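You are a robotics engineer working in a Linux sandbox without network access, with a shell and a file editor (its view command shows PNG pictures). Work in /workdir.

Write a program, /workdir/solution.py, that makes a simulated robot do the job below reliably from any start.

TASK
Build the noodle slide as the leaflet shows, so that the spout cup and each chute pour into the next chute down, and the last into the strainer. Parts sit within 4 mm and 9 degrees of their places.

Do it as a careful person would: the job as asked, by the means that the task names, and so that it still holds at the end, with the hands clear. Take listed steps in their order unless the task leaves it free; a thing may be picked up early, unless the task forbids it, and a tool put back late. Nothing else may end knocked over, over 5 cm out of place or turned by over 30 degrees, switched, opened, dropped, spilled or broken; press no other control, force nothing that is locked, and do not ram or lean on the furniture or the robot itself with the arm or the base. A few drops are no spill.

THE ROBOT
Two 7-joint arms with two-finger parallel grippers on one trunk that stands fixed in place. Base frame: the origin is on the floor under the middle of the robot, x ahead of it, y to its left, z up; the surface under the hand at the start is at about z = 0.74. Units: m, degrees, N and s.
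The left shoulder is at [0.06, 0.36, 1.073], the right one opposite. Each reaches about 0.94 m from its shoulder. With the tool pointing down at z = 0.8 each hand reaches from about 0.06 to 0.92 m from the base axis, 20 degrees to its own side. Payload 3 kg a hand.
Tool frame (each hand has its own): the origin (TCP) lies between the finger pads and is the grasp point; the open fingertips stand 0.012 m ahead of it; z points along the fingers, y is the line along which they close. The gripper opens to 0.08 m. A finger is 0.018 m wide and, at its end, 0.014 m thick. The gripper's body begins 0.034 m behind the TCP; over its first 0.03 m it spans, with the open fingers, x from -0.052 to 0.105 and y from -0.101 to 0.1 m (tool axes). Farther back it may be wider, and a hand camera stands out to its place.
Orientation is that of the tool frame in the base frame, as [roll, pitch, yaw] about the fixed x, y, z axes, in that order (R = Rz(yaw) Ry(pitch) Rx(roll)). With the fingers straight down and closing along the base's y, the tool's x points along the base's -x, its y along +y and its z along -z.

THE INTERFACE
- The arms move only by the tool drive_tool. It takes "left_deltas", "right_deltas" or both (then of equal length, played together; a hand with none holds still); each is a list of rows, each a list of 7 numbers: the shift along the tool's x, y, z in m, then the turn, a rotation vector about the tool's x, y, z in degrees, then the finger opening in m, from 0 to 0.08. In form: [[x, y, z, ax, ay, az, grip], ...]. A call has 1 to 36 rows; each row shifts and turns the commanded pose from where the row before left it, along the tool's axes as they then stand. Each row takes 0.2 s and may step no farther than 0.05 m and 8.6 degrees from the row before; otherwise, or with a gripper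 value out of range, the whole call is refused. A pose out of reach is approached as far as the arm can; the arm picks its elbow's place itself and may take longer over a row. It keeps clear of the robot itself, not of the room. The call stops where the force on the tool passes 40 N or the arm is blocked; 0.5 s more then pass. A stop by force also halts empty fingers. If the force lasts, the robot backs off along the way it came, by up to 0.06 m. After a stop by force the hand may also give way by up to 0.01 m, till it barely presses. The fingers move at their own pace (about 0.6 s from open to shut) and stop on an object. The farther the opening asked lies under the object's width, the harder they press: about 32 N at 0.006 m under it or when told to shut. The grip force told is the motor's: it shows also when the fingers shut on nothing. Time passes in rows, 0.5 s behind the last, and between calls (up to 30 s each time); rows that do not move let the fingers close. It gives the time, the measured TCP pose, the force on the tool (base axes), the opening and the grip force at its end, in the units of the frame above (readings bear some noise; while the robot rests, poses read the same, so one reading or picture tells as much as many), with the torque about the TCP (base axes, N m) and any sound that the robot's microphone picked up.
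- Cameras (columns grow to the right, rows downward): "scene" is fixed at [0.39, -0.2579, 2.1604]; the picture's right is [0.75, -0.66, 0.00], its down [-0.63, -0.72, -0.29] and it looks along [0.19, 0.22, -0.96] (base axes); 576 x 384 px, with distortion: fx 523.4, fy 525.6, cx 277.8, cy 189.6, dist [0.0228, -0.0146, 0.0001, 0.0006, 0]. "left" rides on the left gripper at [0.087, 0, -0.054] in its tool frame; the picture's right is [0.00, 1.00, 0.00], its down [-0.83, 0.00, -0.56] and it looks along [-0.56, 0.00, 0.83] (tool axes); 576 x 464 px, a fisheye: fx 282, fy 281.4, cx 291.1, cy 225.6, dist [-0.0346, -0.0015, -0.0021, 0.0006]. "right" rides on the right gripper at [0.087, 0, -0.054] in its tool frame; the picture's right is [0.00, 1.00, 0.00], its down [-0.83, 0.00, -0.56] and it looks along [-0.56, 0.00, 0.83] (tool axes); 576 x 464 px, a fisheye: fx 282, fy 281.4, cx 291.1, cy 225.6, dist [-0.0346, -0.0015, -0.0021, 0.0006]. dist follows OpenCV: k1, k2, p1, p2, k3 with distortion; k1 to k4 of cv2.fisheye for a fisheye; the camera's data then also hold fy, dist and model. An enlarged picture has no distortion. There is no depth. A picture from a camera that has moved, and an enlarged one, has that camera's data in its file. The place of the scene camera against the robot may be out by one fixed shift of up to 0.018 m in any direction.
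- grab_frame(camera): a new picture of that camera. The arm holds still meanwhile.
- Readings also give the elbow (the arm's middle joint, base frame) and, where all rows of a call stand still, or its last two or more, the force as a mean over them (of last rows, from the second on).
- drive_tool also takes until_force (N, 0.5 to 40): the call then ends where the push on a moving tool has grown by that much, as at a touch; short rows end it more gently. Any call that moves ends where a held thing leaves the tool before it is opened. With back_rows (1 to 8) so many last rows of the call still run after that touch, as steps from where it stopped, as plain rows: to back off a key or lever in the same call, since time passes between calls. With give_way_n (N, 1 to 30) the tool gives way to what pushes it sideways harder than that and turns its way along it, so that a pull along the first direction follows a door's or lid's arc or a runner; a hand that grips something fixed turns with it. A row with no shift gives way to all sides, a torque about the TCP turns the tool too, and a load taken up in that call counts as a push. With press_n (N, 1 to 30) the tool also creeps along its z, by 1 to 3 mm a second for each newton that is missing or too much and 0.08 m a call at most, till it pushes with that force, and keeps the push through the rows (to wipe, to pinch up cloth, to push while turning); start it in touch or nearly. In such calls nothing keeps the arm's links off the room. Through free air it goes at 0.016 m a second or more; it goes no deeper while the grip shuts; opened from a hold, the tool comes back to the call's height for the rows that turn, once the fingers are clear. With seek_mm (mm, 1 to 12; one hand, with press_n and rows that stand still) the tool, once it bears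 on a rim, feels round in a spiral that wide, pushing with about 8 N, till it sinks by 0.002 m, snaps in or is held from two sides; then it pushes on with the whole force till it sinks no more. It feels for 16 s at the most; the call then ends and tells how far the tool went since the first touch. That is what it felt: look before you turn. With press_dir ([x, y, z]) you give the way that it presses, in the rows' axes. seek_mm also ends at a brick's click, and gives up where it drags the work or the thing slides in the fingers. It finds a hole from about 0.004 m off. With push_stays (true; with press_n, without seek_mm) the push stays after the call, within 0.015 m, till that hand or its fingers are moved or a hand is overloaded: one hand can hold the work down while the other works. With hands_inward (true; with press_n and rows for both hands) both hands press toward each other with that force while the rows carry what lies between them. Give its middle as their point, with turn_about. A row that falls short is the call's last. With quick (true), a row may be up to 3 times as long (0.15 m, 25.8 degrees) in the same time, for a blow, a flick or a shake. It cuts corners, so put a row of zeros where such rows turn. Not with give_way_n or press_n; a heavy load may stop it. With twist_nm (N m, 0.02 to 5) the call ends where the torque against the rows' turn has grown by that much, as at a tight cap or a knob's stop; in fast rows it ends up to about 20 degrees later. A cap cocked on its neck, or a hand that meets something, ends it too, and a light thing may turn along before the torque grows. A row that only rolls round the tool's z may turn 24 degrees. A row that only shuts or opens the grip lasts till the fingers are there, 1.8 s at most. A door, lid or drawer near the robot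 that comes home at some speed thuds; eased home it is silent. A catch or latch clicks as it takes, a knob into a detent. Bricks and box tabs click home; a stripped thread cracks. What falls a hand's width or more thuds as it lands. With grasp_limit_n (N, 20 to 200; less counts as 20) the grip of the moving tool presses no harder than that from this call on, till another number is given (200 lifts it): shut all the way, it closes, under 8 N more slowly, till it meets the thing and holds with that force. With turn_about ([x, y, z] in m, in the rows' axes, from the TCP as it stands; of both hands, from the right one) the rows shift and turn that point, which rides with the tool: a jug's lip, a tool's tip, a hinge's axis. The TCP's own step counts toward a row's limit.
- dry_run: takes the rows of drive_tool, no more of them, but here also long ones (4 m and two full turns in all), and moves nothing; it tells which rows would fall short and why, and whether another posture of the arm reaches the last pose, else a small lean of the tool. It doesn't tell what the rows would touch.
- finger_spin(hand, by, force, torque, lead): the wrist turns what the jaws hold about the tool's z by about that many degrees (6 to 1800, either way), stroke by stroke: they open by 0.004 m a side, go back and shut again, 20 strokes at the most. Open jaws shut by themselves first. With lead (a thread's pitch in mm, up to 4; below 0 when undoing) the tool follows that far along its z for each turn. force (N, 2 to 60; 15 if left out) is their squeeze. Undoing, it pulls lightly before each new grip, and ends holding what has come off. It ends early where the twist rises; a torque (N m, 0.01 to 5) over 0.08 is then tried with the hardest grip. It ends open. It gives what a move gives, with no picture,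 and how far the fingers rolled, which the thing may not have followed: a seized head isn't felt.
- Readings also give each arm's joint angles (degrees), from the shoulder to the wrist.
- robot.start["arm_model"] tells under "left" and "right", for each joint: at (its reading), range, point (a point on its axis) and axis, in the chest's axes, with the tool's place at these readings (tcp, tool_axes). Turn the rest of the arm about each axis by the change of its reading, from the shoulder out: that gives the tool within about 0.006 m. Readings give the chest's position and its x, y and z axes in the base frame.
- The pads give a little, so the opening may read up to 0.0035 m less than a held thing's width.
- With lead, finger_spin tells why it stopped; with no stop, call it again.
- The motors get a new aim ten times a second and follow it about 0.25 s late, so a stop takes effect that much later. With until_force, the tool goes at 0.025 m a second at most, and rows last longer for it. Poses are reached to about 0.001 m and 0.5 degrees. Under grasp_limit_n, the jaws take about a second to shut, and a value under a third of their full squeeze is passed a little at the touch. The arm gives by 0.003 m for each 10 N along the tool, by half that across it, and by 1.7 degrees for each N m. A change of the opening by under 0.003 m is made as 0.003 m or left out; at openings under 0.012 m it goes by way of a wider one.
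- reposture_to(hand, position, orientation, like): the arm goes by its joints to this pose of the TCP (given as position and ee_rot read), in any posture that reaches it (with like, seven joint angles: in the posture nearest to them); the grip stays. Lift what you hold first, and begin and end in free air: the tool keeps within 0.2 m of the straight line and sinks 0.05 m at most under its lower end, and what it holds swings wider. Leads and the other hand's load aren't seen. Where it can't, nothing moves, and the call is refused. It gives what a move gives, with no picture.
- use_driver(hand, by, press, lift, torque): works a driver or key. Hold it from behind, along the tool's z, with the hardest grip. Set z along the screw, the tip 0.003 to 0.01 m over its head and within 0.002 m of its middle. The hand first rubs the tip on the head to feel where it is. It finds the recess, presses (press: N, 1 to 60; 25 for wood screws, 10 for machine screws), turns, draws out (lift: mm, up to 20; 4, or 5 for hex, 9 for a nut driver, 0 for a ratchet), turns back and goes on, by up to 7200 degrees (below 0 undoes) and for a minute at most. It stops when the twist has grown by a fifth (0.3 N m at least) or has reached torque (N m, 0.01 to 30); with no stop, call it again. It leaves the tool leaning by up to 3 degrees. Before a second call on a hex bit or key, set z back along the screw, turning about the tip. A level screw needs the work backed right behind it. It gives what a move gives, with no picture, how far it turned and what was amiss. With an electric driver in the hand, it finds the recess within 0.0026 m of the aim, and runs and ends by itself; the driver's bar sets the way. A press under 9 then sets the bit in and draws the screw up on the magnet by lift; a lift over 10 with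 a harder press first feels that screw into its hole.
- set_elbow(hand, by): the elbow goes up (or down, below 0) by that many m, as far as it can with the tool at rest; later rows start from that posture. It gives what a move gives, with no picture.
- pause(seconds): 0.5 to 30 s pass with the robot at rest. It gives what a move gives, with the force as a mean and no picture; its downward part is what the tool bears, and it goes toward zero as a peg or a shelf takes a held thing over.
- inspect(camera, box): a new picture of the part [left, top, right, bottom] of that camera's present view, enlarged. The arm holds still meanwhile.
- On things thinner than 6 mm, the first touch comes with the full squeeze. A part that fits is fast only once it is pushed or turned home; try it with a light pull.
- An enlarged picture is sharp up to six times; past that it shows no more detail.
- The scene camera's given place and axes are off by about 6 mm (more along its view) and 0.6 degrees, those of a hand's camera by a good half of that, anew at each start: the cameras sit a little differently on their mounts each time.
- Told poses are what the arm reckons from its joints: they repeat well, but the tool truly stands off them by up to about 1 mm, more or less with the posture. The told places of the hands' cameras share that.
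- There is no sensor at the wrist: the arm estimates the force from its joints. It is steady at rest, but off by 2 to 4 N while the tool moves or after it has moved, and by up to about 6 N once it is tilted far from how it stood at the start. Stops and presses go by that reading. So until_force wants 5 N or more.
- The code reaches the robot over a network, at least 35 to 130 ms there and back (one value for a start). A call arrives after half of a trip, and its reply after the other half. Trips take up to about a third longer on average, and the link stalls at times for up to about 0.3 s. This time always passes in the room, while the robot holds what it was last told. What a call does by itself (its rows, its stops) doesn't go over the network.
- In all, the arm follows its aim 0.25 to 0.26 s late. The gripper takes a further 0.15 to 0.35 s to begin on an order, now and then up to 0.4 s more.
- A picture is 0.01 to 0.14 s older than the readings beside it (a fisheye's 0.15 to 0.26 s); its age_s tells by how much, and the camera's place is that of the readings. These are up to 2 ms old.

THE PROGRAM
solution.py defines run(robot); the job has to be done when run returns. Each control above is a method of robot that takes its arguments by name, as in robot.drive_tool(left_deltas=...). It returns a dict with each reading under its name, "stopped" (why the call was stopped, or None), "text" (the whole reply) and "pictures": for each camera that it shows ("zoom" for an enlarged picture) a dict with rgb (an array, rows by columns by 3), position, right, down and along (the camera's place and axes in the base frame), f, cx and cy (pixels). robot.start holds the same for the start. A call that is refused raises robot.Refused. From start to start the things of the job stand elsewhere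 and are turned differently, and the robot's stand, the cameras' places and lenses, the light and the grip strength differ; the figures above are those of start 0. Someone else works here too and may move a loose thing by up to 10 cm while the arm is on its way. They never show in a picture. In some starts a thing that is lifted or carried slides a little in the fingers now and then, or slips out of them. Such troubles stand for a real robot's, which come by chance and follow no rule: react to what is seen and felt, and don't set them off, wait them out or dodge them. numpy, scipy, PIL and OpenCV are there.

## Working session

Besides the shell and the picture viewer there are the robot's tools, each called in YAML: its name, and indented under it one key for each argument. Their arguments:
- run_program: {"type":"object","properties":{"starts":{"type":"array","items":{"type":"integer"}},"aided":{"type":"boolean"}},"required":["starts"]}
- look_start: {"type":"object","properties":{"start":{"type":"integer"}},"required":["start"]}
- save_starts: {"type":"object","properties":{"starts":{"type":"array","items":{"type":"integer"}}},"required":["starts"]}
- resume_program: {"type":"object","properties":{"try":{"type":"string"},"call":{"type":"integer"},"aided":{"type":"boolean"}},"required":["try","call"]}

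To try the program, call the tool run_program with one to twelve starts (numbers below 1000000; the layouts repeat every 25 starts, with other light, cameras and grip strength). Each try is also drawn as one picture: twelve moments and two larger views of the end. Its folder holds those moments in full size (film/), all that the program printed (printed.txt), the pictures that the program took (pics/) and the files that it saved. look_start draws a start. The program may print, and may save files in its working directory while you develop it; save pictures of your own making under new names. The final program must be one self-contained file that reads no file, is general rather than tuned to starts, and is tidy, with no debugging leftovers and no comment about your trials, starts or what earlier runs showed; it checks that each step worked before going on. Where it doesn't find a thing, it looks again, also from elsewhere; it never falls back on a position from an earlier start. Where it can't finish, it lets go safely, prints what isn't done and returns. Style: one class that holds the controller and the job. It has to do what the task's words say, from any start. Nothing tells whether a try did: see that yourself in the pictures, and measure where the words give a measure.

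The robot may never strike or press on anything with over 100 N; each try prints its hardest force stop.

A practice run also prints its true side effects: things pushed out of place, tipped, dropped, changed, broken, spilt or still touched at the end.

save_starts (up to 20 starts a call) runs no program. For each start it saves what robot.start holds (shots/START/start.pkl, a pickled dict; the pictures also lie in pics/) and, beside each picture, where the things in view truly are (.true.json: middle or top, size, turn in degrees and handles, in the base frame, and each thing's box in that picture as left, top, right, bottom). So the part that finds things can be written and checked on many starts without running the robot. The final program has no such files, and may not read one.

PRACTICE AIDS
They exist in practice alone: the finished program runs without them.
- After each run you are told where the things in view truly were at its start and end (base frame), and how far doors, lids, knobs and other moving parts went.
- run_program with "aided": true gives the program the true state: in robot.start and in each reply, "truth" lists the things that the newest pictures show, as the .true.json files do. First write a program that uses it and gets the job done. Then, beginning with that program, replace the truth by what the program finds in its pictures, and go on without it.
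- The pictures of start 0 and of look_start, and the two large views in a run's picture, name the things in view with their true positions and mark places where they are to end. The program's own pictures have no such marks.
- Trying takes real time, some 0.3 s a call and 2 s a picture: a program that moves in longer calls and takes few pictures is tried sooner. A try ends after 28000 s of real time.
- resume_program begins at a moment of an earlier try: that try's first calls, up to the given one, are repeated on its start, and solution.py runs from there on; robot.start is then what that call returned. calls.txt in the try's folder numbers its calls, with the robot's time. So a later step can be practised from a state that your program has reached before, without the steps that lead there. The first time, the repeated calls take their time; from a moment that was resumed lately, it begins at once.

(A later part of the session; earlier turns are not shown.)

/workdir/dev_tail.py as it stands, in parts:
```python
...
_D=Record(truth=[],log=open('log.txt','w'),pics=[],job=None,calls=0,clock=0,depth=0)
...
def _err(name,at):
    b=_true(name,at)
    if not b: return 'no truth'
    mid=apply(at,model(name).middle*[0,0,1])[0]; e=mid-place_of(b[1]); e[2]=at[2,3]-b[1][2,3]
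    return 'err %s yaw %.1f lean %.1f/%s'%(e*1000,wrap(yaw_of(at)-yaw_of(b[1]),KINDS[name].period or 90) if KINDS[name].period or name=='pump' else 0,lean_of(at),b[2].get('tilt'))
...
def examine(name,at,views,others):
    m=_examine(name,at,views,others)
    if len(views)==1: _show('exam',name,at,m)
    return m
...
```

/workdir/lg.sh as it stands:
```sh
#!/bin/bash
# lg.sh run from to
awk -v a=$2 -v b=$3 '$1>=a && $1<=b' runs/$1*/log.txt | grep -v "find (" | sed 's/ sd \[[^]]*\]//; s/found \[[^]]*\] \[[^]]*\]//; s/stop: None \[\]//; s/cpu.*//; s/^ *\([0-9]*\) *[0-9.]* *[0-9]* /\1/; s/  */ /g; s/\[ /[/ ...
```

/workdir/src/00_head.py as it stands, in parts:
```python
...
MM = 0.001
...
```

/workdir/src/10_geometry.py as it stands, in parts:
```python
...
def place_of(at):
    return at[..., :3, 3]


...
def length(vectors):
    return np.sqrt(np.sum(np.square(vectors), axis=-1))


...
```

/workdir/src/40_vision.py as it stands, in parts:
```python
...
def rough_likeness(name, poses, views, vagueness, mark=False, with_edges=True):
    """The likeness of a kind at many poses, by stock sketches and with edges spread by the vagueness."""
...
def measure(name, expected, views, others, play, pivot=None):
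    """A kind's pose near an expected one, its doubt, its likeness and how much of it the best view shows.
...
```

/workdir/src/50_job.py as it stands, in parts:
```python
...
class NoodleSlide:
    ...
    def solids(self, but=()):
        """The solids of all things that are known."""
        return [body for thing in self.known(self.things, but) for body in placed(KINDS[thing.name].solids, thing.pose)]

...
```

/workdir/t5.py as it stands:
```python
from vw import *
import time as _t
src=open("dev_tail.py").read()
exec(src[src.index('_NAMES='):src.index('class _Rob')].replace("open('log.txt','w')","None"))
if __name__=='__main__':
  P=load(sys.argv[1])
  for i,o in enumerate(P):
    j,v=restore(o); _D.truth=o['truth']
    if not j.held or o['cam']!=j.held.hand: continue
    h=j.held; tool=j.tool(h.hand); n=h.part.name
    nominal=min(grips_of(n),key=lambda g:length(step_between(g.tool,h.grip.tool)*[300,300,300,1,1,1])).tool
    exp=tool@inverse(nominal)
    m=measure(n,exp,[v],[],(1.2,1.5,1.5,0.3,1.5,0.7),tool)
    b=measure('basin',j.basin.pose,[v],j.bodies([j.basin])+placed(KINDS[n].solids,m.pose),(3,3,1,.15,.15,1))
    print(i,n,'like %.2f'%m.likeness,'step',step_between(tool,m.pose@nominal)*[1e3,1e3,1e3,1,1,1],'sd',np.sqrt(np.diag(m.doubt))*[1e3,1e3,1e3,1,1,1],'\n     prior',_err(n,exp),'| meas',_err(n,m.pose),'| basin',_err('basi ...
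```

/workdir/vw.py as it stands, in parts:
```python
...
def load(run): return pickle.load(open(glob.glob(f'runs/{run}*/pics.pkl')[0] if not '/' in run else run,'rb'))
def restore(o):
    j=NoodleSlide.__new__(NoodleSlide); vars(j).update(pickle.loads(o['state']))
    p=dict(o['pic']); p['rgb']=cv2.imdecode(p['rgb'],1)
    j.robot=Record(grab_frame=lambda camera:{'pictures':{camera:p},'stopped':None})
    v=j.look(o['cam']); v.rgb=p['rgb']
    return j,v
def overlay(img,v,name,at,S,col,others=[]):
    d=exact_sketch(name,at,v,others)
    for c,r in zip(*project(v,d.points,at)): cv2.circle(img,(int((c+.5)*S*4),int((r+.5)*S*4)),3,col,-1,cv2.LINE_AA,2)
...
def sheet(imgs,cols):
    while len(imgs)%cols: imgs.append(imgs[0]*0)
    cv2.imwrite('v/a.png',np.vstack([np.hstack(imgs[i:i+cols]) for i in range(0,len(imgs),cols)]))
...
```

```bash
cd /workdir && ./lg.sh 024_start22 0 400 | awk '/slipped|SLID/{f=1} f' | head -80
```

```text
44 !!SLID water pump [2. 1.9 -0.9] tilt 2 z 0.764
44 drive right 1 {'uf': 6} [640.1 -8. 805.2] F [1.1 1.1 1.6] w 0.0433 stop: force [] 
45 drive right 2 {'press_n': 7} [640. -7.6 804.9] F [-0.5 1.7 3.7] w 0.0433 
46 drive right 2 {'press_n': 7} [640.2 -7. 804.9] F [0. 0.5 5.4] w 0.0433 
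47 drive right 2 {'press_n': 7} [640. -6.8 805.] F [-0.6 0.8 8.3] w 0.0433 
48 drive right 2 {'press_n': 7} [639.8 -6.7 805.1] F [1.4 0.5 5.8] w 0.0433 
49 drive right 2 {'press_n': 7} [639.8 -6.7 805.2] F [-0.2 3.1 7.1] w 0.0433 
50 drive right 2 {'press_n': 7} [639.8 -6.6 805.2] F [-0.7 1.2 5.7] w 0.0433 
51 drive right 2 {'press_n': 7} [639.4 -6.8 805.2] F [-2.9 2. 5.5] w 0.0433 
52 drive right 2 {'press_n': 7} [639.4 -6.7 805.1] F [-2.5 2.3 6.6] w 0.0433 
53 drive right 2 {'press_n': 7} [639.3 -6.9 804.9] F [-1.7 1. 6.3] w 0.0433 
54 drive right 2 {'press_n': 7} [638.9 -6.6 804.8] F [-1.3 1.2 5.4] w 0.0433 
55 drive right 2 {'press_n': 7} [638.7 -6.8 804.5] F [-1.4 1.5 6.] w 0.0433 
56 drive right 2 {'press_n': 7} [638.8 -6.9 803.8] F [-3.3 3.7 5.7] w 0.0433 
57 drive right 2 {'press_n': 7} [638.7 -6.8 803.3] F [-4.5 0.7 4.9] w 0.0433 
58 drive right 2 {'press_n': 7} [639. -7.4 800.2] F [-0.6 2.6 0.3] w 0.0433 
59 drive right 4 {'press_n': 7} [639. -7.5 795.1] F [-1.1 2. 0.5] w 0.0433 
59 lower twist 70 gap 2.7 err [1.5 -0.7 -1.5] yaw 2.3 lean 0.1/2 
61 PIC 14 right
61 fit1 pump like 0.35 share 1.00 step [-0. 0.6 0.3 0.2 -0.1 -0.1] err [1.1 -0.2 0.3] yaw -19.9 lean 0.2/0
61 deliver ==== open 12 
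61 plan strainer right final=True effort 0.0 tilt 0 open 80/62 along 0 
63 PIC 15 right
63 exam strainer like 0.60 share 1.00 step [0. -0.3 0.1 0. -0. -0.] err [1.3 -0.5 -0.9] yaw 0.0 lean 0.1/0
64 drive right 4 {'uf': 7} [711.6 -372. 783.] F [-0.8 0.2 0.4] w 0.0799 
66 fetch w 59.4 err [1.5 -1.2 -0.8] yaw 0.0 lean 0.1/0 
66 plan strainer right final=True effort 0.0 tilt 0 open 80/62 along 1 
68 set_elbow {'hand': 'right', 'by': 0.1} None
69 PIC 16 right
69 fit1 strainer like 0.49 share 0.77 step [1.1 -0. 1. 0.2 -0.7 0.] err [-0.8 0.3 0.5] yaw 0.0 lean 0.9/1
69 fit1 basin like 0.31 share 0.73 step [-0.4 0.3 0.2 -0. -0.1 0.] err [0.9 -0.4 0.2] yaw 0.2 lean 0.1/0
71 !!SLID noodle strainer [-1.3 -2.1 -0.5] tilt 1 z 0.746
71 drive right 1 {'uf': 6} [570.3 -59.6 785.1] F [0. 0.6 1.5] w 0.0588 stop: force [] 
71 lower twist 0 gap -0.4 err [-0.4 -0.5 0.1] yaw 0.0 lean 0.1/1 
73 PIC 17 right
73 fit1 strainer like 0.52 share 1.00 step [-0.8 -0.7 -0.2 -0.3 -0.7 -0.2] err [0.4 -0.6 -0.2] yaw 0.0 lean 0.8/0
73 deliver ==== open 11 
73 plan dish right final=True effort 0.0 tilt -10 open 61/43 along 0 
75 set_elbow {'hand': 'right', 'by': 0.1} None
76 PIC 18 right
76 exam dish like 0.59 share 1.00 step [-0.5 -0.6 0. -0. -0. 0.] err [1. -1.9 0.1] yaw 0.0 lean 0.0/0
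77 drive right 4 {'uf': 7} [583.5 -486.8 771.7] F [-0.8 -1.1 0.7] w 0.0608 
79 fetch w 42.6 err [0.9 -1.8 0.4] yaw 0.0 lean 0.2/0 
79 plan dish right final=True effort 0.0 tilt -10 open 61/43 along 0 
81 set_elbow {'hand': 'right', 'by': 0.1} None
82 PIC 19 right
82 fit1 dish like 0.54 share 0.78 step [-0.2 -0.4 0.1 -0.8 0.1 -0.4] err [1.6 -1.2 1.8] yaw 0.0 lean 0.9/2
82 fit1 basin like 0.33 share 0.47 step [0.5 0.5 0.4 0. 0. -0.1] err [1. -1.3 0.4] yaw 0.1 lean 0.0/0
84 drive right 1 {'uf': 6} [648.2 -81.7 792.2] F [0.2 0. 1.6] w 0.0423 stop: force [] 
84 lower twist 0 gap 0.2 err [0.5 -1.4 0.5] yaw 0.0 lean 0.0/1 
86 PIC 20 right
86 fit1 dish like 0.65 share 1.00 step [0.3 -0.6 0.3 -0.1 0.1 -0.2] err [1.3 -1.5 0.3] yaw 0.0 lean 0.1/0
86 deliver ==== open 10 
86 plan dish right final=True effort 0.0 tilt -10 open 61/43 along 0 
88 PIC 21 right
88 exam dish like 0.62 share 0.92 step [0.2 -0.2 0.1 0. -0. -0.] err [1.9 -0.9 -0.2] yaw 0.0 lean 0.0/0
89 drive right 4 {'uf': 7} [620.9 -321.1 771.5] F [-0.5 -1.3 1.8] w 0.0613 
91 fetch w 40.9 err [1.5 -0.4 -0.] yaw 0.0 lean 0.1/1 
91 plan dish right final=True effort 0.0 tilt -10 open 61/43 along 0 
93 PIC 22 right
93 fit1 dish like 0.54 share 0.77 step [0.4 -0.1 0.5 -0. -0.4 -0.1] err [1.4 -1.6 0.7] yaw 0.0 lean 0.4/1
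93 fit1 basin like 0.30 share 0.51 step [-0.2 0.7 0.4 0. 0.1 -0.2] err [1.2 -0.7 0.4] yaw 0.0 lean 0.1/0
95 drive right 1 {'uf': 6} [630.1 -144.6 791.9] F [0.2 -2.2 1.1] w 0.0409 stop: force [] 
95 lower twist 0 gap 0.0 err [0.7 -1.6 0.3] yaw 0.0 lean 0.1/1 
97 PIC 23 right
97 fit1 dish like 0.64 share 1.00 step [-0.1 0.7 0.1 -0.1 -0.3 0.1] err [0.8 -1.4 0.1] yaw 0.0 lean 0.4/0
97 deliver ==== open 9 
97 plan shortest pillar left final=True effort 0.0 tilt -10 open 30/12 along 0 
101 PIC 24 left
101 exam shortest pillar like 0.46 share 0.94 step [-0.9 -0.2 -0.1 0.1 0. -0.3] err [-0.4 0.4 1.5] yaw -0.8 lean 0.1/0
102 drive left 4 {'uf': 7} [732. 322.7 796.3] F [-0.2 1. 2.7] w 0.03 
104 fetch w 11.3 err [-0.6 0.7 1.9] yaw -0.8 lean 0.2/0 
104 plan shortest pillar left final=True effort 0.0 tilt -10 open 30/12 along 0 
106 PIC 25 left
106 fit1 shortest pillar like 0.55 share 0.45 step [-0.1 -0.2 -0.1 -0.1 0.1 -0.1] err [-0.9 0.1 1.3] yaw -1.0 lean 0.2/0
106 fit1 basin like 0.47 share 0.46 step [-0.6 -0.1 0.2 0.1 0. -0.] err [0.4 -0.2 0.2] yaw 0.2 lean 0.1/0
108 drive left 1 {'uf': 6} [557.7 -155.4 804.5] F [-0.4 1.5 2.2] w 0.0113 stop: force [] 
108 lower twist 0 gap 1.6 err [-0.1 -0.1 0.1] yaw -0.8 lean 0.1/0 
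110 PIC 26 left
110 fit1 shortest pillar like 0.60 share 1.00 step [0.5 0.6 0.1 0.1 -0.3 0.4] err [0.4 -0.2 0.1] yaw -0.4 lean 0.3/0
```

```bash
cd /workdir && ./lg.sh 024_start22 0 900 | awk '/slipped/{f=1} f' | head -70; cat runs/024_start22/printed.txt | head -30
```

```text
155 fetch RAISES ('the chute slipped out of the fingers')
159 PIC 36 left
161 PIC 37 left
161 fit2 chute like 0.08 share 1.00 step [-1. 1.1 -7.4 11.9 -3.3 0.1] err [3.5 2.1 71.8] yaw 1.5 lean 12.2/29
161 look_for chute 
161 plan chute right final=True effort 1.8 tilt -10 open 64/46 along 15 
165 PIC 38 right
165 exam chute like 0.15 share 1.00 step [-1.5 -0.7 -0.1 0. 0. -0.1] err [-2.1 4. 29.7] yaw -175.9 lean 0.0/29
166 drive right 4 {'uf': 7} [604.2 95.5 786.2] F [-0.4 -0.2 0.8] w 0.0643 
168 fetch w 43.5 err [-1. 4.7 29.8] yaw -176.0 lean 0.0/29 
168 plan chute right final=True effort 2.0 tilt -10 open 64/46 along 15 
169 !!SLID bamboo chute [-2.6 -0.7 0.1] tilt 28 z 0.858
170 PIC 39 right
170 fit1 chute like 0.18 share 0.75 step [-0. -1.3 2.2 -0.1 1.3 0.7] err [4.2 -3.7 29.5] yaw -176.3 lean 1.0/28
170 fit1 basin like 0.23 share 0.29 step [-0.3 0.5 0.1 -0. 0. -0.] err [1.1 -0.5 0.1] yaw 0.2 lean 0.0/0
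170 fit1 short pillar like 0.04 share 0.00 step [0. 0. 0. 0. 0. -0.] err [0.3 -0.8 0.] yaw 0.2 lean 0.0/0
170 fit1 short pillar like 0.04 share 0.00 step [0. 0. 0. 0. 0. -0.] err [0.3 -0.8 0.] yaw 0.2 lean 0.0/0
172 drive right 1 {'uf': 6} [627.1 -209.6 893.3] F [0.1 0.3 -0.6] w 0.0433 stop: force [] 
173 drive right 2 {'press_n': 7} [627.6 -209.6 893.1] F [-1. 0. 8.6] w 0.0433 
174 drive right 2 {'press_n': 7} [627.8 -208. 893.2] F [-0.9 -0.3 6.5] w 0.0433 
175 drive right 2 {'press_n': 7} [627.7 -209. 892.9] F [-1.9 -0.4 7.4] w 0.0433 
176 lower RAISES ("the chute didn't sink into its place")
176 deliver RAISES ("the chute didn't sink into its place")
178 PIC 40 right
180 PIC 41 right
184 PIC 42 left
188 PIC 43 right
190 PIC 44 right
194 PIC 45 left
196 PIC 46 left
198 drive left 7 {} [418. 365. 1094.6] F [1.6 1.2 0.2] w 0.0638 stop: stopped in row 6 (left hand): the arm was blocked; the commanded pose is now the md one [] 
199 drive left 2 {'uf': 8} [417.9 364.7 1145.] F [0.1 3.2 -0.7] w 0.0638 
199 look_for RAISES ('the left hand was stopped: stopped in row 6 (left hand): the arm was blocked; the commanded pose is now the md one')
199 check_slide RAISES ('the left hand was stopped: stopped in row 6 (left hand): the arm was blocked; the commanded pose is now the md one')
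203 PIC 47 right
205 PIC 48 right
209 PIC 49 left
211 PIC 50 left
213 drive left 7 {} [474.4 320.6 1097.6] F [0. 0.6 2.5] w 0.0638 stop: stopped in row 5 (left hand): the arm was blocked; the commanded pose is now the md one [] 
214 drive left 2 {'uf': 8} [474.9 318.7 1146.1] F [0.2 1.3 -1.3] w 0.0638 
214 look_for RAISES ('the left hand was stopped: stopped in row 5 (left hand): the arm was blocked; the commanded pose is now the md one')
216 drive left 7 {} [428.1 349.5 1070.2] F [-0.2 0.9 -1.] w 0.0638 stop: stopped in row 6 (left hand): the arm was blocked (forearm on something outside); the commanded pose is now the md on
217 drive left 2 {'uf': 8} [427.9 350.2 1120.7] F [0.6 1.1 -1.1] w 0.0638 
217 look_for RAISES ('the left hand was stopped: stopped in row 6 (left hand): the arm was blocked (forearm on something outside); the commanded pose is now the md one')
219 PIC 51 left
221 PIC 52 left
225 PIC 53 right
226 drive right 16 {} [782.5 -226.3 980.] F [-1.2 0.3 -0.2] w 0.0426 ('DJ', array([-29.4, 9.2, 46.2, 0.4, -35.6, -1.1, 16.7]), [-23.6, 51.0, 46.2, 70.9, -14.9, 71.6, -90.1])
227 PIC 54 right
229 PIC 55 right
231 PIC 56 right
232 drive right 8 {} [579.7 -239.9 1100.7] F [-0.2 -0.5 -1.2] w 0.0426 ('DJ', array([-48.5, -1.8, 47.1, -0.1, 4.4, 0.2, -3.3]), [-35.5, -5.4, 47.1, 118.3, 4.6, 65.5, 9.5])
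233 set_elbow {'hand': 'right', 'by': 0.1} None
236 PIC 57 left
238 PIC 58 left
238 look_for RAISES ("the basin isn't to be seen")
240 drive left 7 {} [466.5 326.6 1097.] F [1.6 0.7 -0.7] w 0.0638 stop: stopped in row 5 (left hand): the arm was blocked; the commanded pose is now the md one [] 
241 drive left 2 {'uf': 8} [466.1 326.3 1147.1] F [0.8 1.1 -1.5] w 0.0638 
241 look_for RAISES ('the left hand was stopped: stopped in row 5 (left hand): the arm was blocked; the commanded pose is now the md one')
243 PIC 59 left
245 PIC 60 left
247 PIC 61 left
249 PIC 62 left
251 drive left 7 {} [509.3 293.1 1095.9] F [2.3 1. 0.7] w 0.0638 stop: stopped in row 4 (left hand): the arm was blocked (forearm on something outside); the commanded pose is now the md one 
252 drive left 2 {'uf': 8} [509.1 292.8 1146.] F [1.3 1.4 -0.4] w 0.0638 
252 look_for RAISES ('the left hand was stopped: stopped in row 4 (left hand): the arm was blocked (forearm on something outside); the commanded pose is now the md one')
254 drive left 7 {} [491.7 306. 1096.7] F [2.1 1.5 0.3] w 0.0638 stop: stopped in row 4 (left hand): the arm was blocked (forearm on something outside); the commanded pose is now the md one 
255 drive left 2 {'uf': 8} [491.4 305.6 1147.3] F [1.8 0.4 -1.1] w 0.0638 
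255 look_for RAISES ('the left hand was stopped: stopped in row 4 (left hand): the arm was blocked (forearm on something outside); the commanded pose is now the md one')
257 PIC 63 left
Trouble: the left hand was stopped: stopped in row 6 (left hand): the arm was blocked; the commanded pose is now the measured one.
Trouble: the chute slipped out of the fingers.
Trouble: the chute didn't sink into its place.
Trouble: the left hand was stopped: stopped in row 6 (left hand): the arm was blocked; the commanded pose is now the measured one.
Trouble: the left hand was stopped: stopped in row 5 (left hand): the arm was blocked; the commanded pose is now the measured one.
Trouble: the left hand was stopped: stopped in row 6 (left hand): the arm was blocked (forearm on something outside); the commanded pose is now the measured one.
Trouble: the basin isn't to be seen.
Trouble: the left hand was stopped: stopped in row 5 (left hand): the arm was blocked; the commanded pose is now the measured one.
Trouble: the left hand was stopped: stopped in row 4 (left hand): the arm was blocked (forearm on something outside); the commanded pose is now the measured one.
Trouble: the left hand was stopped: stopped in row 4 (left hand): the arm was blocked (forearm on something outside); the commanded pose is now the measured one.
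Trouble: the left hand was stopped: stopped in row 4 (left hand): the arm was blocked (forearm on something outside); the commanded pose is now the measured one.
Trouble: the left hand was stopped: stopped in row 4 (left hand): the arm was blocked (forearm on something outside); the commanded pose is now the measured one.
Trouble: the left hand was stopped: stopped in row 5 (left hand): the arm was blocked; the commanded pose is now the measured one.
Trouble: the basin isn't to be seen.
Trouble: the basin isn't to be seen.
Trouble: the basin isn't to be seen.
Trouble: the left hand was stopped: stopped in row 7 (left hand): the arm was blocked (forearm on something outside); the commanded pose is now the measured one.
Trouble: the left hand was stopped: stopped in row 7 (left hand): the arm was blocked; the commanded pose is now the measured one.
Trouble: the left hand was stopped: stopped in row 7 (left hand): the arm was blocked; the commanded pose is now the measured one.
Trouble: the left hand was stopped: stopped in row 2 (left hand): the arm was blocked; the commanded pose is now the measured one.
Not done: chute, tall pillar, chute, tallest pillar, spout cup, lid
VERDICT ['chute 109mm -89/0', 'tall pillar 451mm 2/0', 'chute 139mm -167/29']
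```

```bash
cd /workdir && for r in 024_start110 024_start113; do ./lg.sh $r 0 900 | grep -E "chute|PIC" | grep -B1 -E "exam chute|fit1 chute|find|fetch" | grep -v "^--" | cut -c1-150 | head -32; grep "find ('chute" runs/$r/log.txt | cut -c1-140; done
```

```text
124 PIC 29 left
124 exam chute like 0.29 share 1.00 step [0.9 -0.6 0.1 -0. -0. -0.1] err [-0. -0.3 -0.3] yaw -0.1 lean 0.1/0
129 PIC 30 left
129 fit1 chute like 0.26 share 0.77 step [0.2 -0.4 0.2 -0.1 -0.2 0.1] err [0.4 0.3 -0.4] yaw -0.1 lean 0.3/0
133 PIC 31 left
133 fit1 chute like 0.29 share 1.00 step [-0.6 -1. -0.1 -0.3 0.7 -0.2] err [-1. -0.2 -0.1] yaw -0.4 lean 0.8/0
147 PIC 35 left
147 exam chute like 0.30 share 1.00 step [0.4 0. 0.2 -0. -0.1 0.2] err [0.2 0.1 -0.2] yaw -0.3 lean 0.1/0
152 PIC 36 left
152 fit1 chute like 0.32 share 0.54 step [1. 0. 1.1 -0. -0.1 0.] err [0.6 1.1 0.8] yaw -0.1 lean 0.1/0
156 PIC 37 left
156 fit1 chute like 0.32 share 1.00 step [-0.4 -1. 0.4 -0.2 -0.4 1.1] err [0.5 0.6 0.4] yaw -0.1 lean 0.5/0
169 PIC 41 left
169 exam chute like 0.29 share 0.98 step [3.9 -0.6 0.1 -0. 0. -0.2] err [3.8 -0.2 -0.5] yaw -0.6 lean 0.1/0
174 PIC 42 left
174 fit1 chute like 0.26 share 0.57 step [0.3 -0. 0.4 -0. -0.1 0.] err [-2.8 0.4 0.3] yaw -0.1 lean 0.3/0
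178 PIC 43 left
178 fit1 chute like 0.30 share 1.00 step [-0.5 -0.9 0.1 -0.3 -0.1 0.1] err [0.4 0.2 0.1] yaw -0.1 lean 0.3/0
  20   39.8    75   find ('chute', ([0.707, 0.108, 0.744], 'err [-0.9  0.2 -0.4] yaw -0.0 lean 0.1/0')) cpu 2.1
  20   39.8    82   find ('chute', ([0.706, 0.184, 0.744], 'err [-0.2  0.1 -0.4] yaw -0.6 lean 0.0/0')) cpu 1.6
  20   39.8    88   find ('chute', ([0.705, 0.26, 0.743], 'err [-0.1  0.4 -0.5] yaw -0.4 lean 0.0/0')) cpu 1.4
107 PIC 27 right
107 exam chute like 0.34 share 0.84 step [1.2 -0.3 0.1 0. -0.1 0.2] err [-1.4 -0.4 -0.7] yaw -0.5 lean 0.1/0
112 PIC 28 right
112 fit1 chute like 0.26 share 0.48 step [-1.2 0.2 -0.1 0. -0.7 -0.3] err [-0. -1. -0.2] yaw -0.5 lean 0.5/0
116 PIC 29 right
116 fit1 chute like 0.27 share 0.79 step [1.1 -0.1 0.1 -0.3 -0.2 -0.1] err [-0.4 -1.1 0.1] yaw -0.6 lean 0.4/0
131 PIC 33 left
131 exam chute like 0.27 share 1.00 step [-0.3 0.4 0.2 -0. 0. -0.2] err [-0.5 -0.2 -0.4] yaw -0.1 lean 0.1/0
136 PIC 34 left
136 fit1 chute like 0.25 share 0.74 step [0.2 -0.2 0.1 0.2 -0.4 0.1] err [0.1 0. 0.] yaw 0.1 lean 0.8/1
144 PIC 35 right
144 exam chute like 0.21 share 1.00 step [3.3 0.1 -0.2 -0. -0.1 0.4] err [3.5 -0.4 1.9] yaw 0.3 lean 0.2/0
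149 PIC 36 right
149 fit1 chute like 0.18 share 0.56 step [0.8 -0.9 -0.4 -0. -0.2 -0.2] err [-4.3 1.3 2.] yaw -0.5 lean 0.4/0
168 PIC 40 right
168 fit1 chute like 0.20 share 0.52 step [-5.1 -0.1 0.7 0.2 3.8 1.3] err [-1.6 0.9 3.1] yaw 0.8 lean 3.9/0
173 PIC 41 right
173 fit1 chute like 0.29 share 1.00 step [-0.1 1.2 -0.1 -0. 0.1 -1.4] err [-0.8 -0. -0.1] yaw 0.2 lean 0.1/0
189 PIC 45 left
189 exam chute like 0.30 share 1.00 step [0.2 0.7 0.1 0. -0. 0.2] err [-0. -0.2 -0.5] yaw -0.0 lean 0.0/0
194 PIC 46 left
194 fit1 chute like 0.28 share 0.47 step [0.1 -0.1 0.6 -0. -0.2 -0.] err [-0.2 -0.5 -0.3] yaw -0.1 lean 0.4/0
198 PIC 47 left
198 fit1 chute like 0.29 share 1.00 step [0.4 1.3 0.3 0.3 -0.1 0.1] err [-0.1 -0.2 0.3] yaw 0.6 lean 0.4/0
  20   37.6    85   find ('chute', ([0.592, 0.12, 0.743], 'err [-0.3 -0.7 -0.8] yaw -0.7 lean 0.0/0')) cpu 2.2
  20   37.6    90   find ('chute', ([0.637, 0.257, 0.743], 'err [-0.2 -0.9 -0.5] yaw -0.3 lean 0.0/0')) cpu 1.5
  20   37.6    94   find ('chute', ([0.637, 0.181, 0.743], 'err [-0.2 -0.6 -0.5] yaw 0.0 lean 0.0/0')) cpu 1.4
```

```bash
cd /workdir && ./lg.sh 024_start105 203 220 260; cat t24.py; cat devlib.py
```

```text
203 drive left 1 {'uf': 6} [717. -111.8 903.7] F [0.4 0.5 0.] w 0.0112 stop: force [] 
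203 lower twist 0 gap 1.5 err [0.2 1.3 0.2] yaw -0.3 lean 0.0/0 
205 PIC 44 left
205 fit1 tall pillar like 0.50 share 1.00 step [1.6 -2.8 0.2 -0.2 -0.7 -0.5] err [-0.3 0.9 0.2] yaw -0.9 lean 0.7/0
205 deliver ==== open 4 
205 plan chute left final=True effort 4.9 tilt -30 open 64/46 along -15 
207 drive left 23 {} [675.2 272.2 842.] F [1.8 -0.8 1.5] w 0.0641 ('DJ', array([11.5, -5.4, -15.4, 21.7, -41.5, -18. , -78.6]), [16.3, 30.5, -15.4, 122.3, -61.0, -3.1, -108.5])
208 PIC 45 left
208 exam chute like 0.30 share 1.00 step [0.5 0.5 0. -0. 0. -0.1] err [0.6 0.7 0.3] yaw -0.5 lean 0.0/0
209 drive left 4 {'uf': 7} [681.7 272.9 806.2] F [-0.1 0.1 0.1] w 0.0641 stop: stopped in row 4 (left hand): the arm was blocked (hand on something outside); the commanded pose is now the md one [] ('DJ', array([21.8, -1.2, -29.7, 21.9, -36.4, -25.6, -88.7]), 
210 drive left 3 {} [675.5 272.6 839.8] F [1.9 -1.2 0.6] w 0.0641 ('DJ', array([8.9, -5.7, -12.8, 21.6, -44.6, -17.3, -77.9]), [13.6, 30.6, -12.8, 121.7, -62.9, -2.3, -107.8])
210 fetch RAISES ('the left hand met something on its way down')
210 plan chute left final=True effort 4.9 tilt -30 open 64/46 along -15 
211 drive left 7 {} [676.1 272.2 840.7] F [0.7 -1. 0.1] w 0.0641 ('DJ', array([9.1, -5.7, -13.4, 21.8, -46.4, -17.8, -79.2]), [14.1, 30.7, -13.4, 121.5, -64.2, -2.8, -106.5])
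212 PIC 46 left
212 exam chute like 0.30 share 1.00 step [-0.1 0.1 0. -0. 0. 0.1] err [0.5 0.9 0.3] yaw -0.4 lean 0.0/0
213 drive left 4 {'uf': 7} [681.8 272.6 801.9] F [0.7 1.3 0.4] w 0.0641 stop: stopped in row 4 (left hand): the arm was blocked (hand on something outside); the commanded pose is now the md one [] ('DJ', array([20.8, -1.2, -29.1, 20.9, -41.7, -25.3, -83.5]), [
214 drive left 3 {} [675.7 273. 840.] F [1. 0. -0.5] w 0.0641 ('DJ', array([7.3, -5.8, -11.1, 21. , -47.4, -16.4, -75.3]), [11.9, 30.5, -11.1, 121.2, -65.8, -1.4, -105.5])
214 fetch RAISES ('the left hand met something on its way down')
214 plan chute left final=False effort 5.5 tilt 0 open 64/46 along 0 
217 PIC 47 left
217 exam chute like 0.29 share 1.00 step [-0.1 -0.2 0. 0. 0. 0.] err [0.5 0.7 0.3] yaw -0.4 lean 0.1/0
218 drive left 4 {'uf': 7} [690.7 273.6 786.3] F [-0.2 -0.3 1.1] w 0.0641 
220 fetch w 44.6 err [-0.8 1.6 0.7] yaw -0.7 lean 0.1/3 
220 plan chute left final=False effort 5.3 tilt 0 open 64/46 along -0 
from t5 import *
from t5 import _D,_true,_err
import glob
rows=[]
for r in sorted(glob.glob('runs/02[13]_start*')):
    P=load(r[5:])
    for i,o in enumerate(P):
        st=pickle.loads(o['state']); h=st['held']
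        if not h or h.hand!=o['cam'] or h.part.name not in('chute','spout cup','lid'): continue
        j,v=restore(o); _D.truth=o['truth']; h=j.held
        tops=[p for p in j.built() if p is j.top_of_tower(p.seat) and length((place_of(p.pose)-place_of(h.part.pose))[:2])<0.02]
        if not tops: continue
        sup=tops[0]; j.check_held(v); t=_true(sup.name,sup.pose)
        if not t or t[2].get('tilt',0)>1: continue
        top=np.array([0,0,PILLARS.get(sup.name,55)*MM]); true=apply(t[1],top)[0]
        th=_true(h.part.name,h.part.pose); eh=(place_of(h.part.pose)-place_of(th[1]))[:2] if th and th[2].get('tilt',0)<2 else np.zeros(2)
        mid=upright(apply(sup.pose,model(sup.name).middle)[0])
        F=[measure(sup.name,sup.pose,[v],j.solids([sup]),p,mid) for p in SEATED_PLAYS]
        e=[length((apply(a,top)[0]-true)[:2]-eh)*1000 for a in [sup.pose]+[f.pose for f in F]]
        L=[f.likeness for f in F]; rows.append(e+L)
        if max(e[:2])>2.2 or max(L[1:])>1.15*L[0]: print(r[5:],i,sup.name,np.array(e),np.array(L),flush=True)
a=np.array(rows); print(len(a),'stored/firm/mid/loose',np.percentile(a[:,:4],[50,90,100],axis=0))
import pickle,glob,numpy as np
def build(files=None,extra=''):
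    src=''.join(open(f).read() for f in (files or sorted(glob.glob('/workdir/src/*.py'))))+extra
    return src
NAMES={'noodle basin':'basin','bamboo chute':'chute','spout cup lid':'lid','water pump':'pump','noodle strainer':'strainer','relish dish':'dish','noodle slide leaflet':'leaflet'}
OFF={'chute':-0.0014,'spout cup':0.0128}
def true_things(truth,G):
    out=[]
    for x in truth:
        n=NAMES.get(x['name'],x['name'])
        if n not in G['KINDS'] or 'centre' not in x: continue
        yaw=x['yaw']+(90 if n in('blue tray','leaflet') else 0)
        c=np.array(x['centre']); z=x['foot_top_z'][0]; z=0.744 if abs(z-0.744)<1e-4 else z
        o=OFF.get(n,0)+(0.048 if n=='leaflet' else 0)
        out.append((n,G['upright']([c[0]-o*np.cos(np.radians(yaw)),c[1]-o*np.sin(np.radians(yaw)),z],yaw)))
    return out
def merged(st):
    out=[]
    for o in st:
        for x in o['truth']:
            if not any(y['name']==x['name'] and np.linalg.norm(np.subtract(y.get('centre',0),x.get('centre',0)))<0.02 for y in out): out.append(x)
    return out
```

```bash
cd /workdir && cat tplan.py; grep -h "'DJ'" runs/02[1-4]*/log.txt | sed "s/.*drive \(\w*\) .*'DJ', array(/\1 /" | python3 -c "
import sys,re,numpy as np
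np.set_printoptions(precision=0,suppress=True,linewidth=200)
seen=set()
for l in sys.stdin:
    n=[float(x) for x in re.findall(r'-?\d+\.?\d*',l)][:14]
    dj,j=np.array(n[:7]),np.array(n[7:])
    if abs(dj[3])>6 or abs(dj[5])>8: print(l.split()[0],'model',j-dj,'real',j)
" | head -50; python3 -c "
import pickle;s=pickle.load(open('shots/0/start.pkl','rb'));print(s['arm_model']['left']['range'])"
```

```text
from devlib import *
import time,sys,truths,pickle
exec(build())
np.set_printoptions(precision=2,suppress=True,linewidth=200)
def job_for(s):
    st=pickle.load(open(f'shots/{s}/start.pkl','rb'))
    j=NoodleSlide(Record(start=st)); j.last_hand=None
    for n,a in true_things(truths.truth(s),globals()): next(t for t in j.things if t.name==n and t.pose is None).pose=a
    if j.things[3].pose is None: j.things[3].pose=upright((max(0.97,apply(j.basin.pose,model('basin').points)[:,0].max()+0.025),j.basin.pose[1,3],0.74))
    if j.things[1].pose is None:
        c=j.things[2]; ys=[t.pose[1,3] for t in j.known(j.things) if t.name in('pump','dish','lid','strainer','spout cup')]
        j.things[1].pose=upright((0.745 if c.pose[0,3]>0.68 else 0.695,(min(ys)+max(ys))/2,0.74))
    if s in (1,6,10): j.things[1].pose={1:upright((0.695,-0.22,0.74)),6:upright((0.734,-0.385,0.74),1),10:upright((0.748,-0.412,0.74),-16)}[s]
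    return j
def settool(j,h,a):
    j.reading=dict(j.reading); j.reading[h+'_position']=place_of(a); j.reading[h+'_ee_rot']=Rotation.from_matrix(a[:3,:3]).as_euler('xyz',degrees=True)
if __name__=='__main__':
  for s in [int(a) for a in sys.argv[1:]] or range(25):
    j=job_for(s); t0=time.time()
    if len(j.known(j.things))<17: print(s,'missing',[t.name for t in j.things if t.pose is None]); continue
    b0=j.basin.pose; j.slide_basin=lambda h,g,path:(j.note_basin(path[-1]),h)[1]; h=j.draw_basin_near()
    out=f'{s} {h} shift {(place_of(j.basin.pose)-place_of(b0))[:2]} turn {wrap(yaw_of(j.basin.pose)-yaw_of(b0)):.0f} t{time.time()-t0:.0f}:'
    for h in HANDS: settool(j,h,j.parking(h))
    for name,seat_ in STEPS:
        for k in range(3):
            parts=[p for p in j.parts if p.name==name and p.seat is None]
            w=j.plan(parts,seat_)
            if not w:
                try: w=j.plan_clearing(parts[0],[p for p in j.parts if p.seat is None]); w.final=False; out+=' CLEAR '+w.part.name
                except RuntimeError: out+=f' {name}:NONE'; parts[0].seat=seat_; break
            part=w.part
            o=HANDS[1-HANDS.index(w.hand)]
            if not j.way_to(o,j.parking(o)): out+=' !PARK'
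            settool(j,o,j.parking(o))
            tilt=(180-lean_of(w.grip.tool))*np.sign(-w.grip.tool[2,0])
            j.opening[w.hand]=w.grip.opening
            r1=j.way_to(w.hand,raised(part.pose@w.grip.tool,HOVER))
            settool(j,w.hand,raised(w.end,HOVER)@w.grip.tool)
            if w.effort>2.5 or not w.final or not r1: out+=f" {name[:9]}{'' if w.final else '*'}:{w.hand[0]}{tilt:.0f}/{w.effort:.1f}{'B' if 0.02<w.grip.width<0.03 else ''}{'N' if w.grip.opening-w.grip.width<0.01 else ''}{'@%.0f'%(1000*w.grip.tool[0,3]) if w.grip.tool[0,3] else ''}{'' if r1 else '!R1'}"
            part.pose=w.end; part.shifts+=1
            if w.final: part.seat=inverse(j.basin.pose)@w.end; break
        j.note_basin(j.basin.pose)
    print(out,'t%.0f'%(time.time()-t0),flush=True)
right model [ 30.  54.   0.  77. -42.  14. -32.] real [ 36.  49. -12.  92. -86.   2. -78.]
right model [ 30.  54.   0.  76. -43.  14. -31.] real [ 37.  50. -12.  91. -86.   2. -77.]
right model [ 29.  48.   0.  81. -37.  15. -42.] real [ 33.  43.  -7.  97. -78.   5. -89.]
right model [25. 21.  0. 93.  4. 75. 24.] real [ 78.  43. -72.  91.  42.  87.   1.]
right model [  5. -10.   0. 138.  25.  42. -72.] real [ 123.   19. -120.  136.   44.   51.  -85.]
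right model [ 22.  25.   0.  89. -11.  65. -94.] real [ 157.  -41. -118.   87.  -47.   77.  -75.]
right model [  5. -10.   0. 138.  25.  42. -72.] real [ 87. -51. -77. 136. -46.  52. -22.]
right model [ 22.  25.   0.  89. -11.  65. -93.] real [ 152.  -50. -106.   85.  -58.   84.  -70.]
right model [  5. -10.   0. 138.  24.  42. -72.] real [ 87. -51. -77. 136. -46.  52. -22.]
right model [ 22.  25.   0.  89. -11.  65. -93.] real [ 152.  -50. -106.   86.  -58.   84.  -70.]
right model [  5.  -9.   0. 138.  25.  43. -72.] real [ 88. -52. -77. 136. -46.  52. -22.]
right model [ 22.  25.   0.  90. -11.  64. -93.] real [ 152.  -50. -105.   86.  -59.   84.  -70.]
right model [  5. -10.   0. 138.  25.  42. -72.] real [ 88. -53. -77. 136. -47.  53. -22.]
right model [ 22.  25.   0.  89. -11.  65. -93.] real [ 152.  -51. -105.   85.  -59.   85.  -70.]
right model [  5. -10.   0. 138.  24.  42. -72.] real [ 88. -53. -77. 136. -47.  53. -21.]
right model [ 22.  25.   0.  89. -11.  65. -93.] real [ 152.  -51. -105.   85.  -59.   85.  -70.]
right model [  5. -10.   0. 138.  24.  42. -72.] real [ 88. -54. -77. 136. -49.  54. -20.]
right model [ 22.  25.   0.  89. -11.  65. -94.] real [ 152.  -52. -105.   85.  -59.   85.  -70.]
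right model [  5. -10.   0. 138.  25.  42. -72.] real [ 88. -55. -77. 136. -49.  54. -20.]
right model [ 22.  25.   0.  89. -11.  65. -94.] real [ 151.  -52. -104.   85.  -60.   85.  -70.]
right model [  5. -10.   0. 138.  25.  42. -72.] real [ 89. -56. -77. 135. -50.  55. -19.]
right model [ 22.  25.   0.  89. -11.  65. -94.] real [ 151.  -52. -104.   85.  -60.   85.  -70.]
right model [25. 24.  0. 97.  4. 68. 23.] real [ 153.  -45. -113.   95.  -36.   76.   48.]
right model [ 22.  28.   0.  93. -11.  58. -92.] real [ 151.  -56. -106.   89.  -64.   80.  -67.]
right model [ 28.  37.   0.  77.  -3.  76. -15.] real [164. -74. -92.  72. -72. 102.  13.]
right model [ 28.  37.   0.  76.  -3.  76. -13.] real [164. -74. -93.  72. -72. 102.  14.]
right model [25. 24.  0. 98.  5. 68. 23.] real [147. -73. -89.  93. -64.  95.  60.]
right model [ 22.  28.   0.  93. -12.  58. -92.] real [148. -75. -88.  88. -84.  97. -64.]
right model [ 28.  37.   0.  76.  -3.  76. -16.] real [164. -76. -90.  72. -75. 104.  11.]
right model [ 28.  37.   0.  76.  -3.  76. -15.] real [164. -76. -90.  72. -74. 104.  13.]
right model [25. 24.  0. 98.  5. 68. 22.] real [147. -77. -86.  93. -67.  98.  61.]
right model [ 22.  28.   0.  93. -12.  58. -92.] real [149. -77. -86.  88. -87.  99. -64.]
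right model [ 27.  37.   0.  76.  -3.  76. -18.] real [164. -76. -89.  71. -75. 105.  10.]
right model [ 27.  37.   0.  76.  -3.  76. -16.] real [164. -76. -89.  71. -75. 105.  12.]
right model [25. 24.  0. 98.  5. 68. 23.] real [147. -77. -86.  92. -68.  98.  62.]
right model [ 22.  28.   0.  93. -12.  58. -92.] real [149. -77. -87.  88. -86.  98. -64.]
right model [ 27.  37.   0.  76.  -3.  76. -16.] real [164. -76. -89.  71. -76. 105.  12.]
right model [ 28.  37.   0.  76.  -3.  76. -15.] real [164. -77. -89.  71. -76. 105.  12.]
right model [25. 24.  0. 98.  5. 67. 23.] real [147. -76. -87.  93. -67.  97.  62.]
right model [ 22.  28.   0.  93. -12.  58. -92.] real [149. -77. -87.  88. -86.  98. -64.]
right model [ 27.  37.   0.  76.  -3.  76. -14.] real [164. -77. -89.  72. -76. 105.  14.]
right model [ 27.  37.   0.  76.  -2.  76. -13.] real [164. -77. -89.  72. -75. 105.  15.]
right model [ -3. -39.   0. 151.   0.  68.  -4.] real [ 77. -83. -52. 145. -54. 104.  49.]
left model [  25.   53.    0.   72.   -9.   48. -132.] real [  -4.   64.   47.   69.  -56.   61. -113.]
right model [ 14.  34.   0. 103.  22.  67.  31.] real [ 56.  48. -51. 100.  54.  84.  14.]
right model [ 31.  55.   0.  74. -31.  14. -19.] real [ 39.  51. -17.  90. -92.  -4. -73.]
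right model [ 31.  55.   0.  73. -33.  13. -17.] real [ 39.  52. -17.  88. -96.  -4. -69.]
right model [ 30.  49.   0.  77. -26.  15. -25.] real [ 36.  44. -12.  96. -81.  -2. -88.]
right model [  18.   38.    0.  103.   82.   16. -115.] real [-20.  46.  39. 114.  23.  -5. -65.]
left model [  28.   59.    0.   62.   -8.   53. -133.] real [   3.   69.   48.   59.  -58.   65. -117.]
[[-164.0, 164.0], [-99.0, 99.0], [-164.0, 164.0], [6.0, 174.0], [-164.0, 164.0], [-33.0, 179.0], [-209.0, 119.0]]
```

```bash
cd /workdir && cat > t26.py <<'E'
from t5 import *
from t5 import _D,_true,_err
imgs=[]
for run,i in (('024_start110',41),('024_start113',35)):
    o=load(run)[i]; j,v=restore(o); _D.truth=o['truth']
    part=min((p for p in j.parts if p.name=='chute' and p.seat is None),key=lambda p:length(place_of(p.pose)-place_of(v.tool)))
    f=examine('chute',part.pose,[v],j.solids([part])); print(_err('chute',part.pose),_err('chute',f.pose),f.likeness)
    for at in (part.pose,f.pose):
        print(' rough',[rough_likeness('chute',at[None],[v],x*MM)[0].round(3) for x in (0.5,1,2)], measure('chute',at,[v],j.solids([part]),(.3,.3,.3,.1,.1,.3)).likeness)
        img=cv2.resize(v.rgb[...,::-1].copy(),None,fx=2,fy=2,interpolation=cv2.INTER_CUBIC); overlay(img,v,'chute',at,2,(255,0,255),j.solids([part]))
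        imgs.append(img[100:800,250:950])
sheet(imgs,2)
E
python3 t26.py
```

```text
err [-0.09  0.41 -0.52] yaw -0.4 lean 0.0/0 err [ 3.81 -0.19 -0.46] yaw -0.6 lean 0.1/0 0.29070968080168347
 rough [np.float64(0.216), np.float64(0.322), np.float64(0.348)] 0.3007688343184435
 rough [np.float64(0.263), np.float64(0.346), np.float64(0.369)] 0.28788513106178765
err [0.33 0.13 2.09] yaw -0.1 lean 0.2/0 err [ 3.51 -0.41  1.86] yaw 0.3 lean 0.2/0 0.21408601834816837
 rough [np.float64(0.188), np.float64(0.286), np.float64(0.332)] 0.22317031334342288
 rough [np.float64(0.192), np.float64(0.291), np.float64(0.337)] 0.21483681166051133
```

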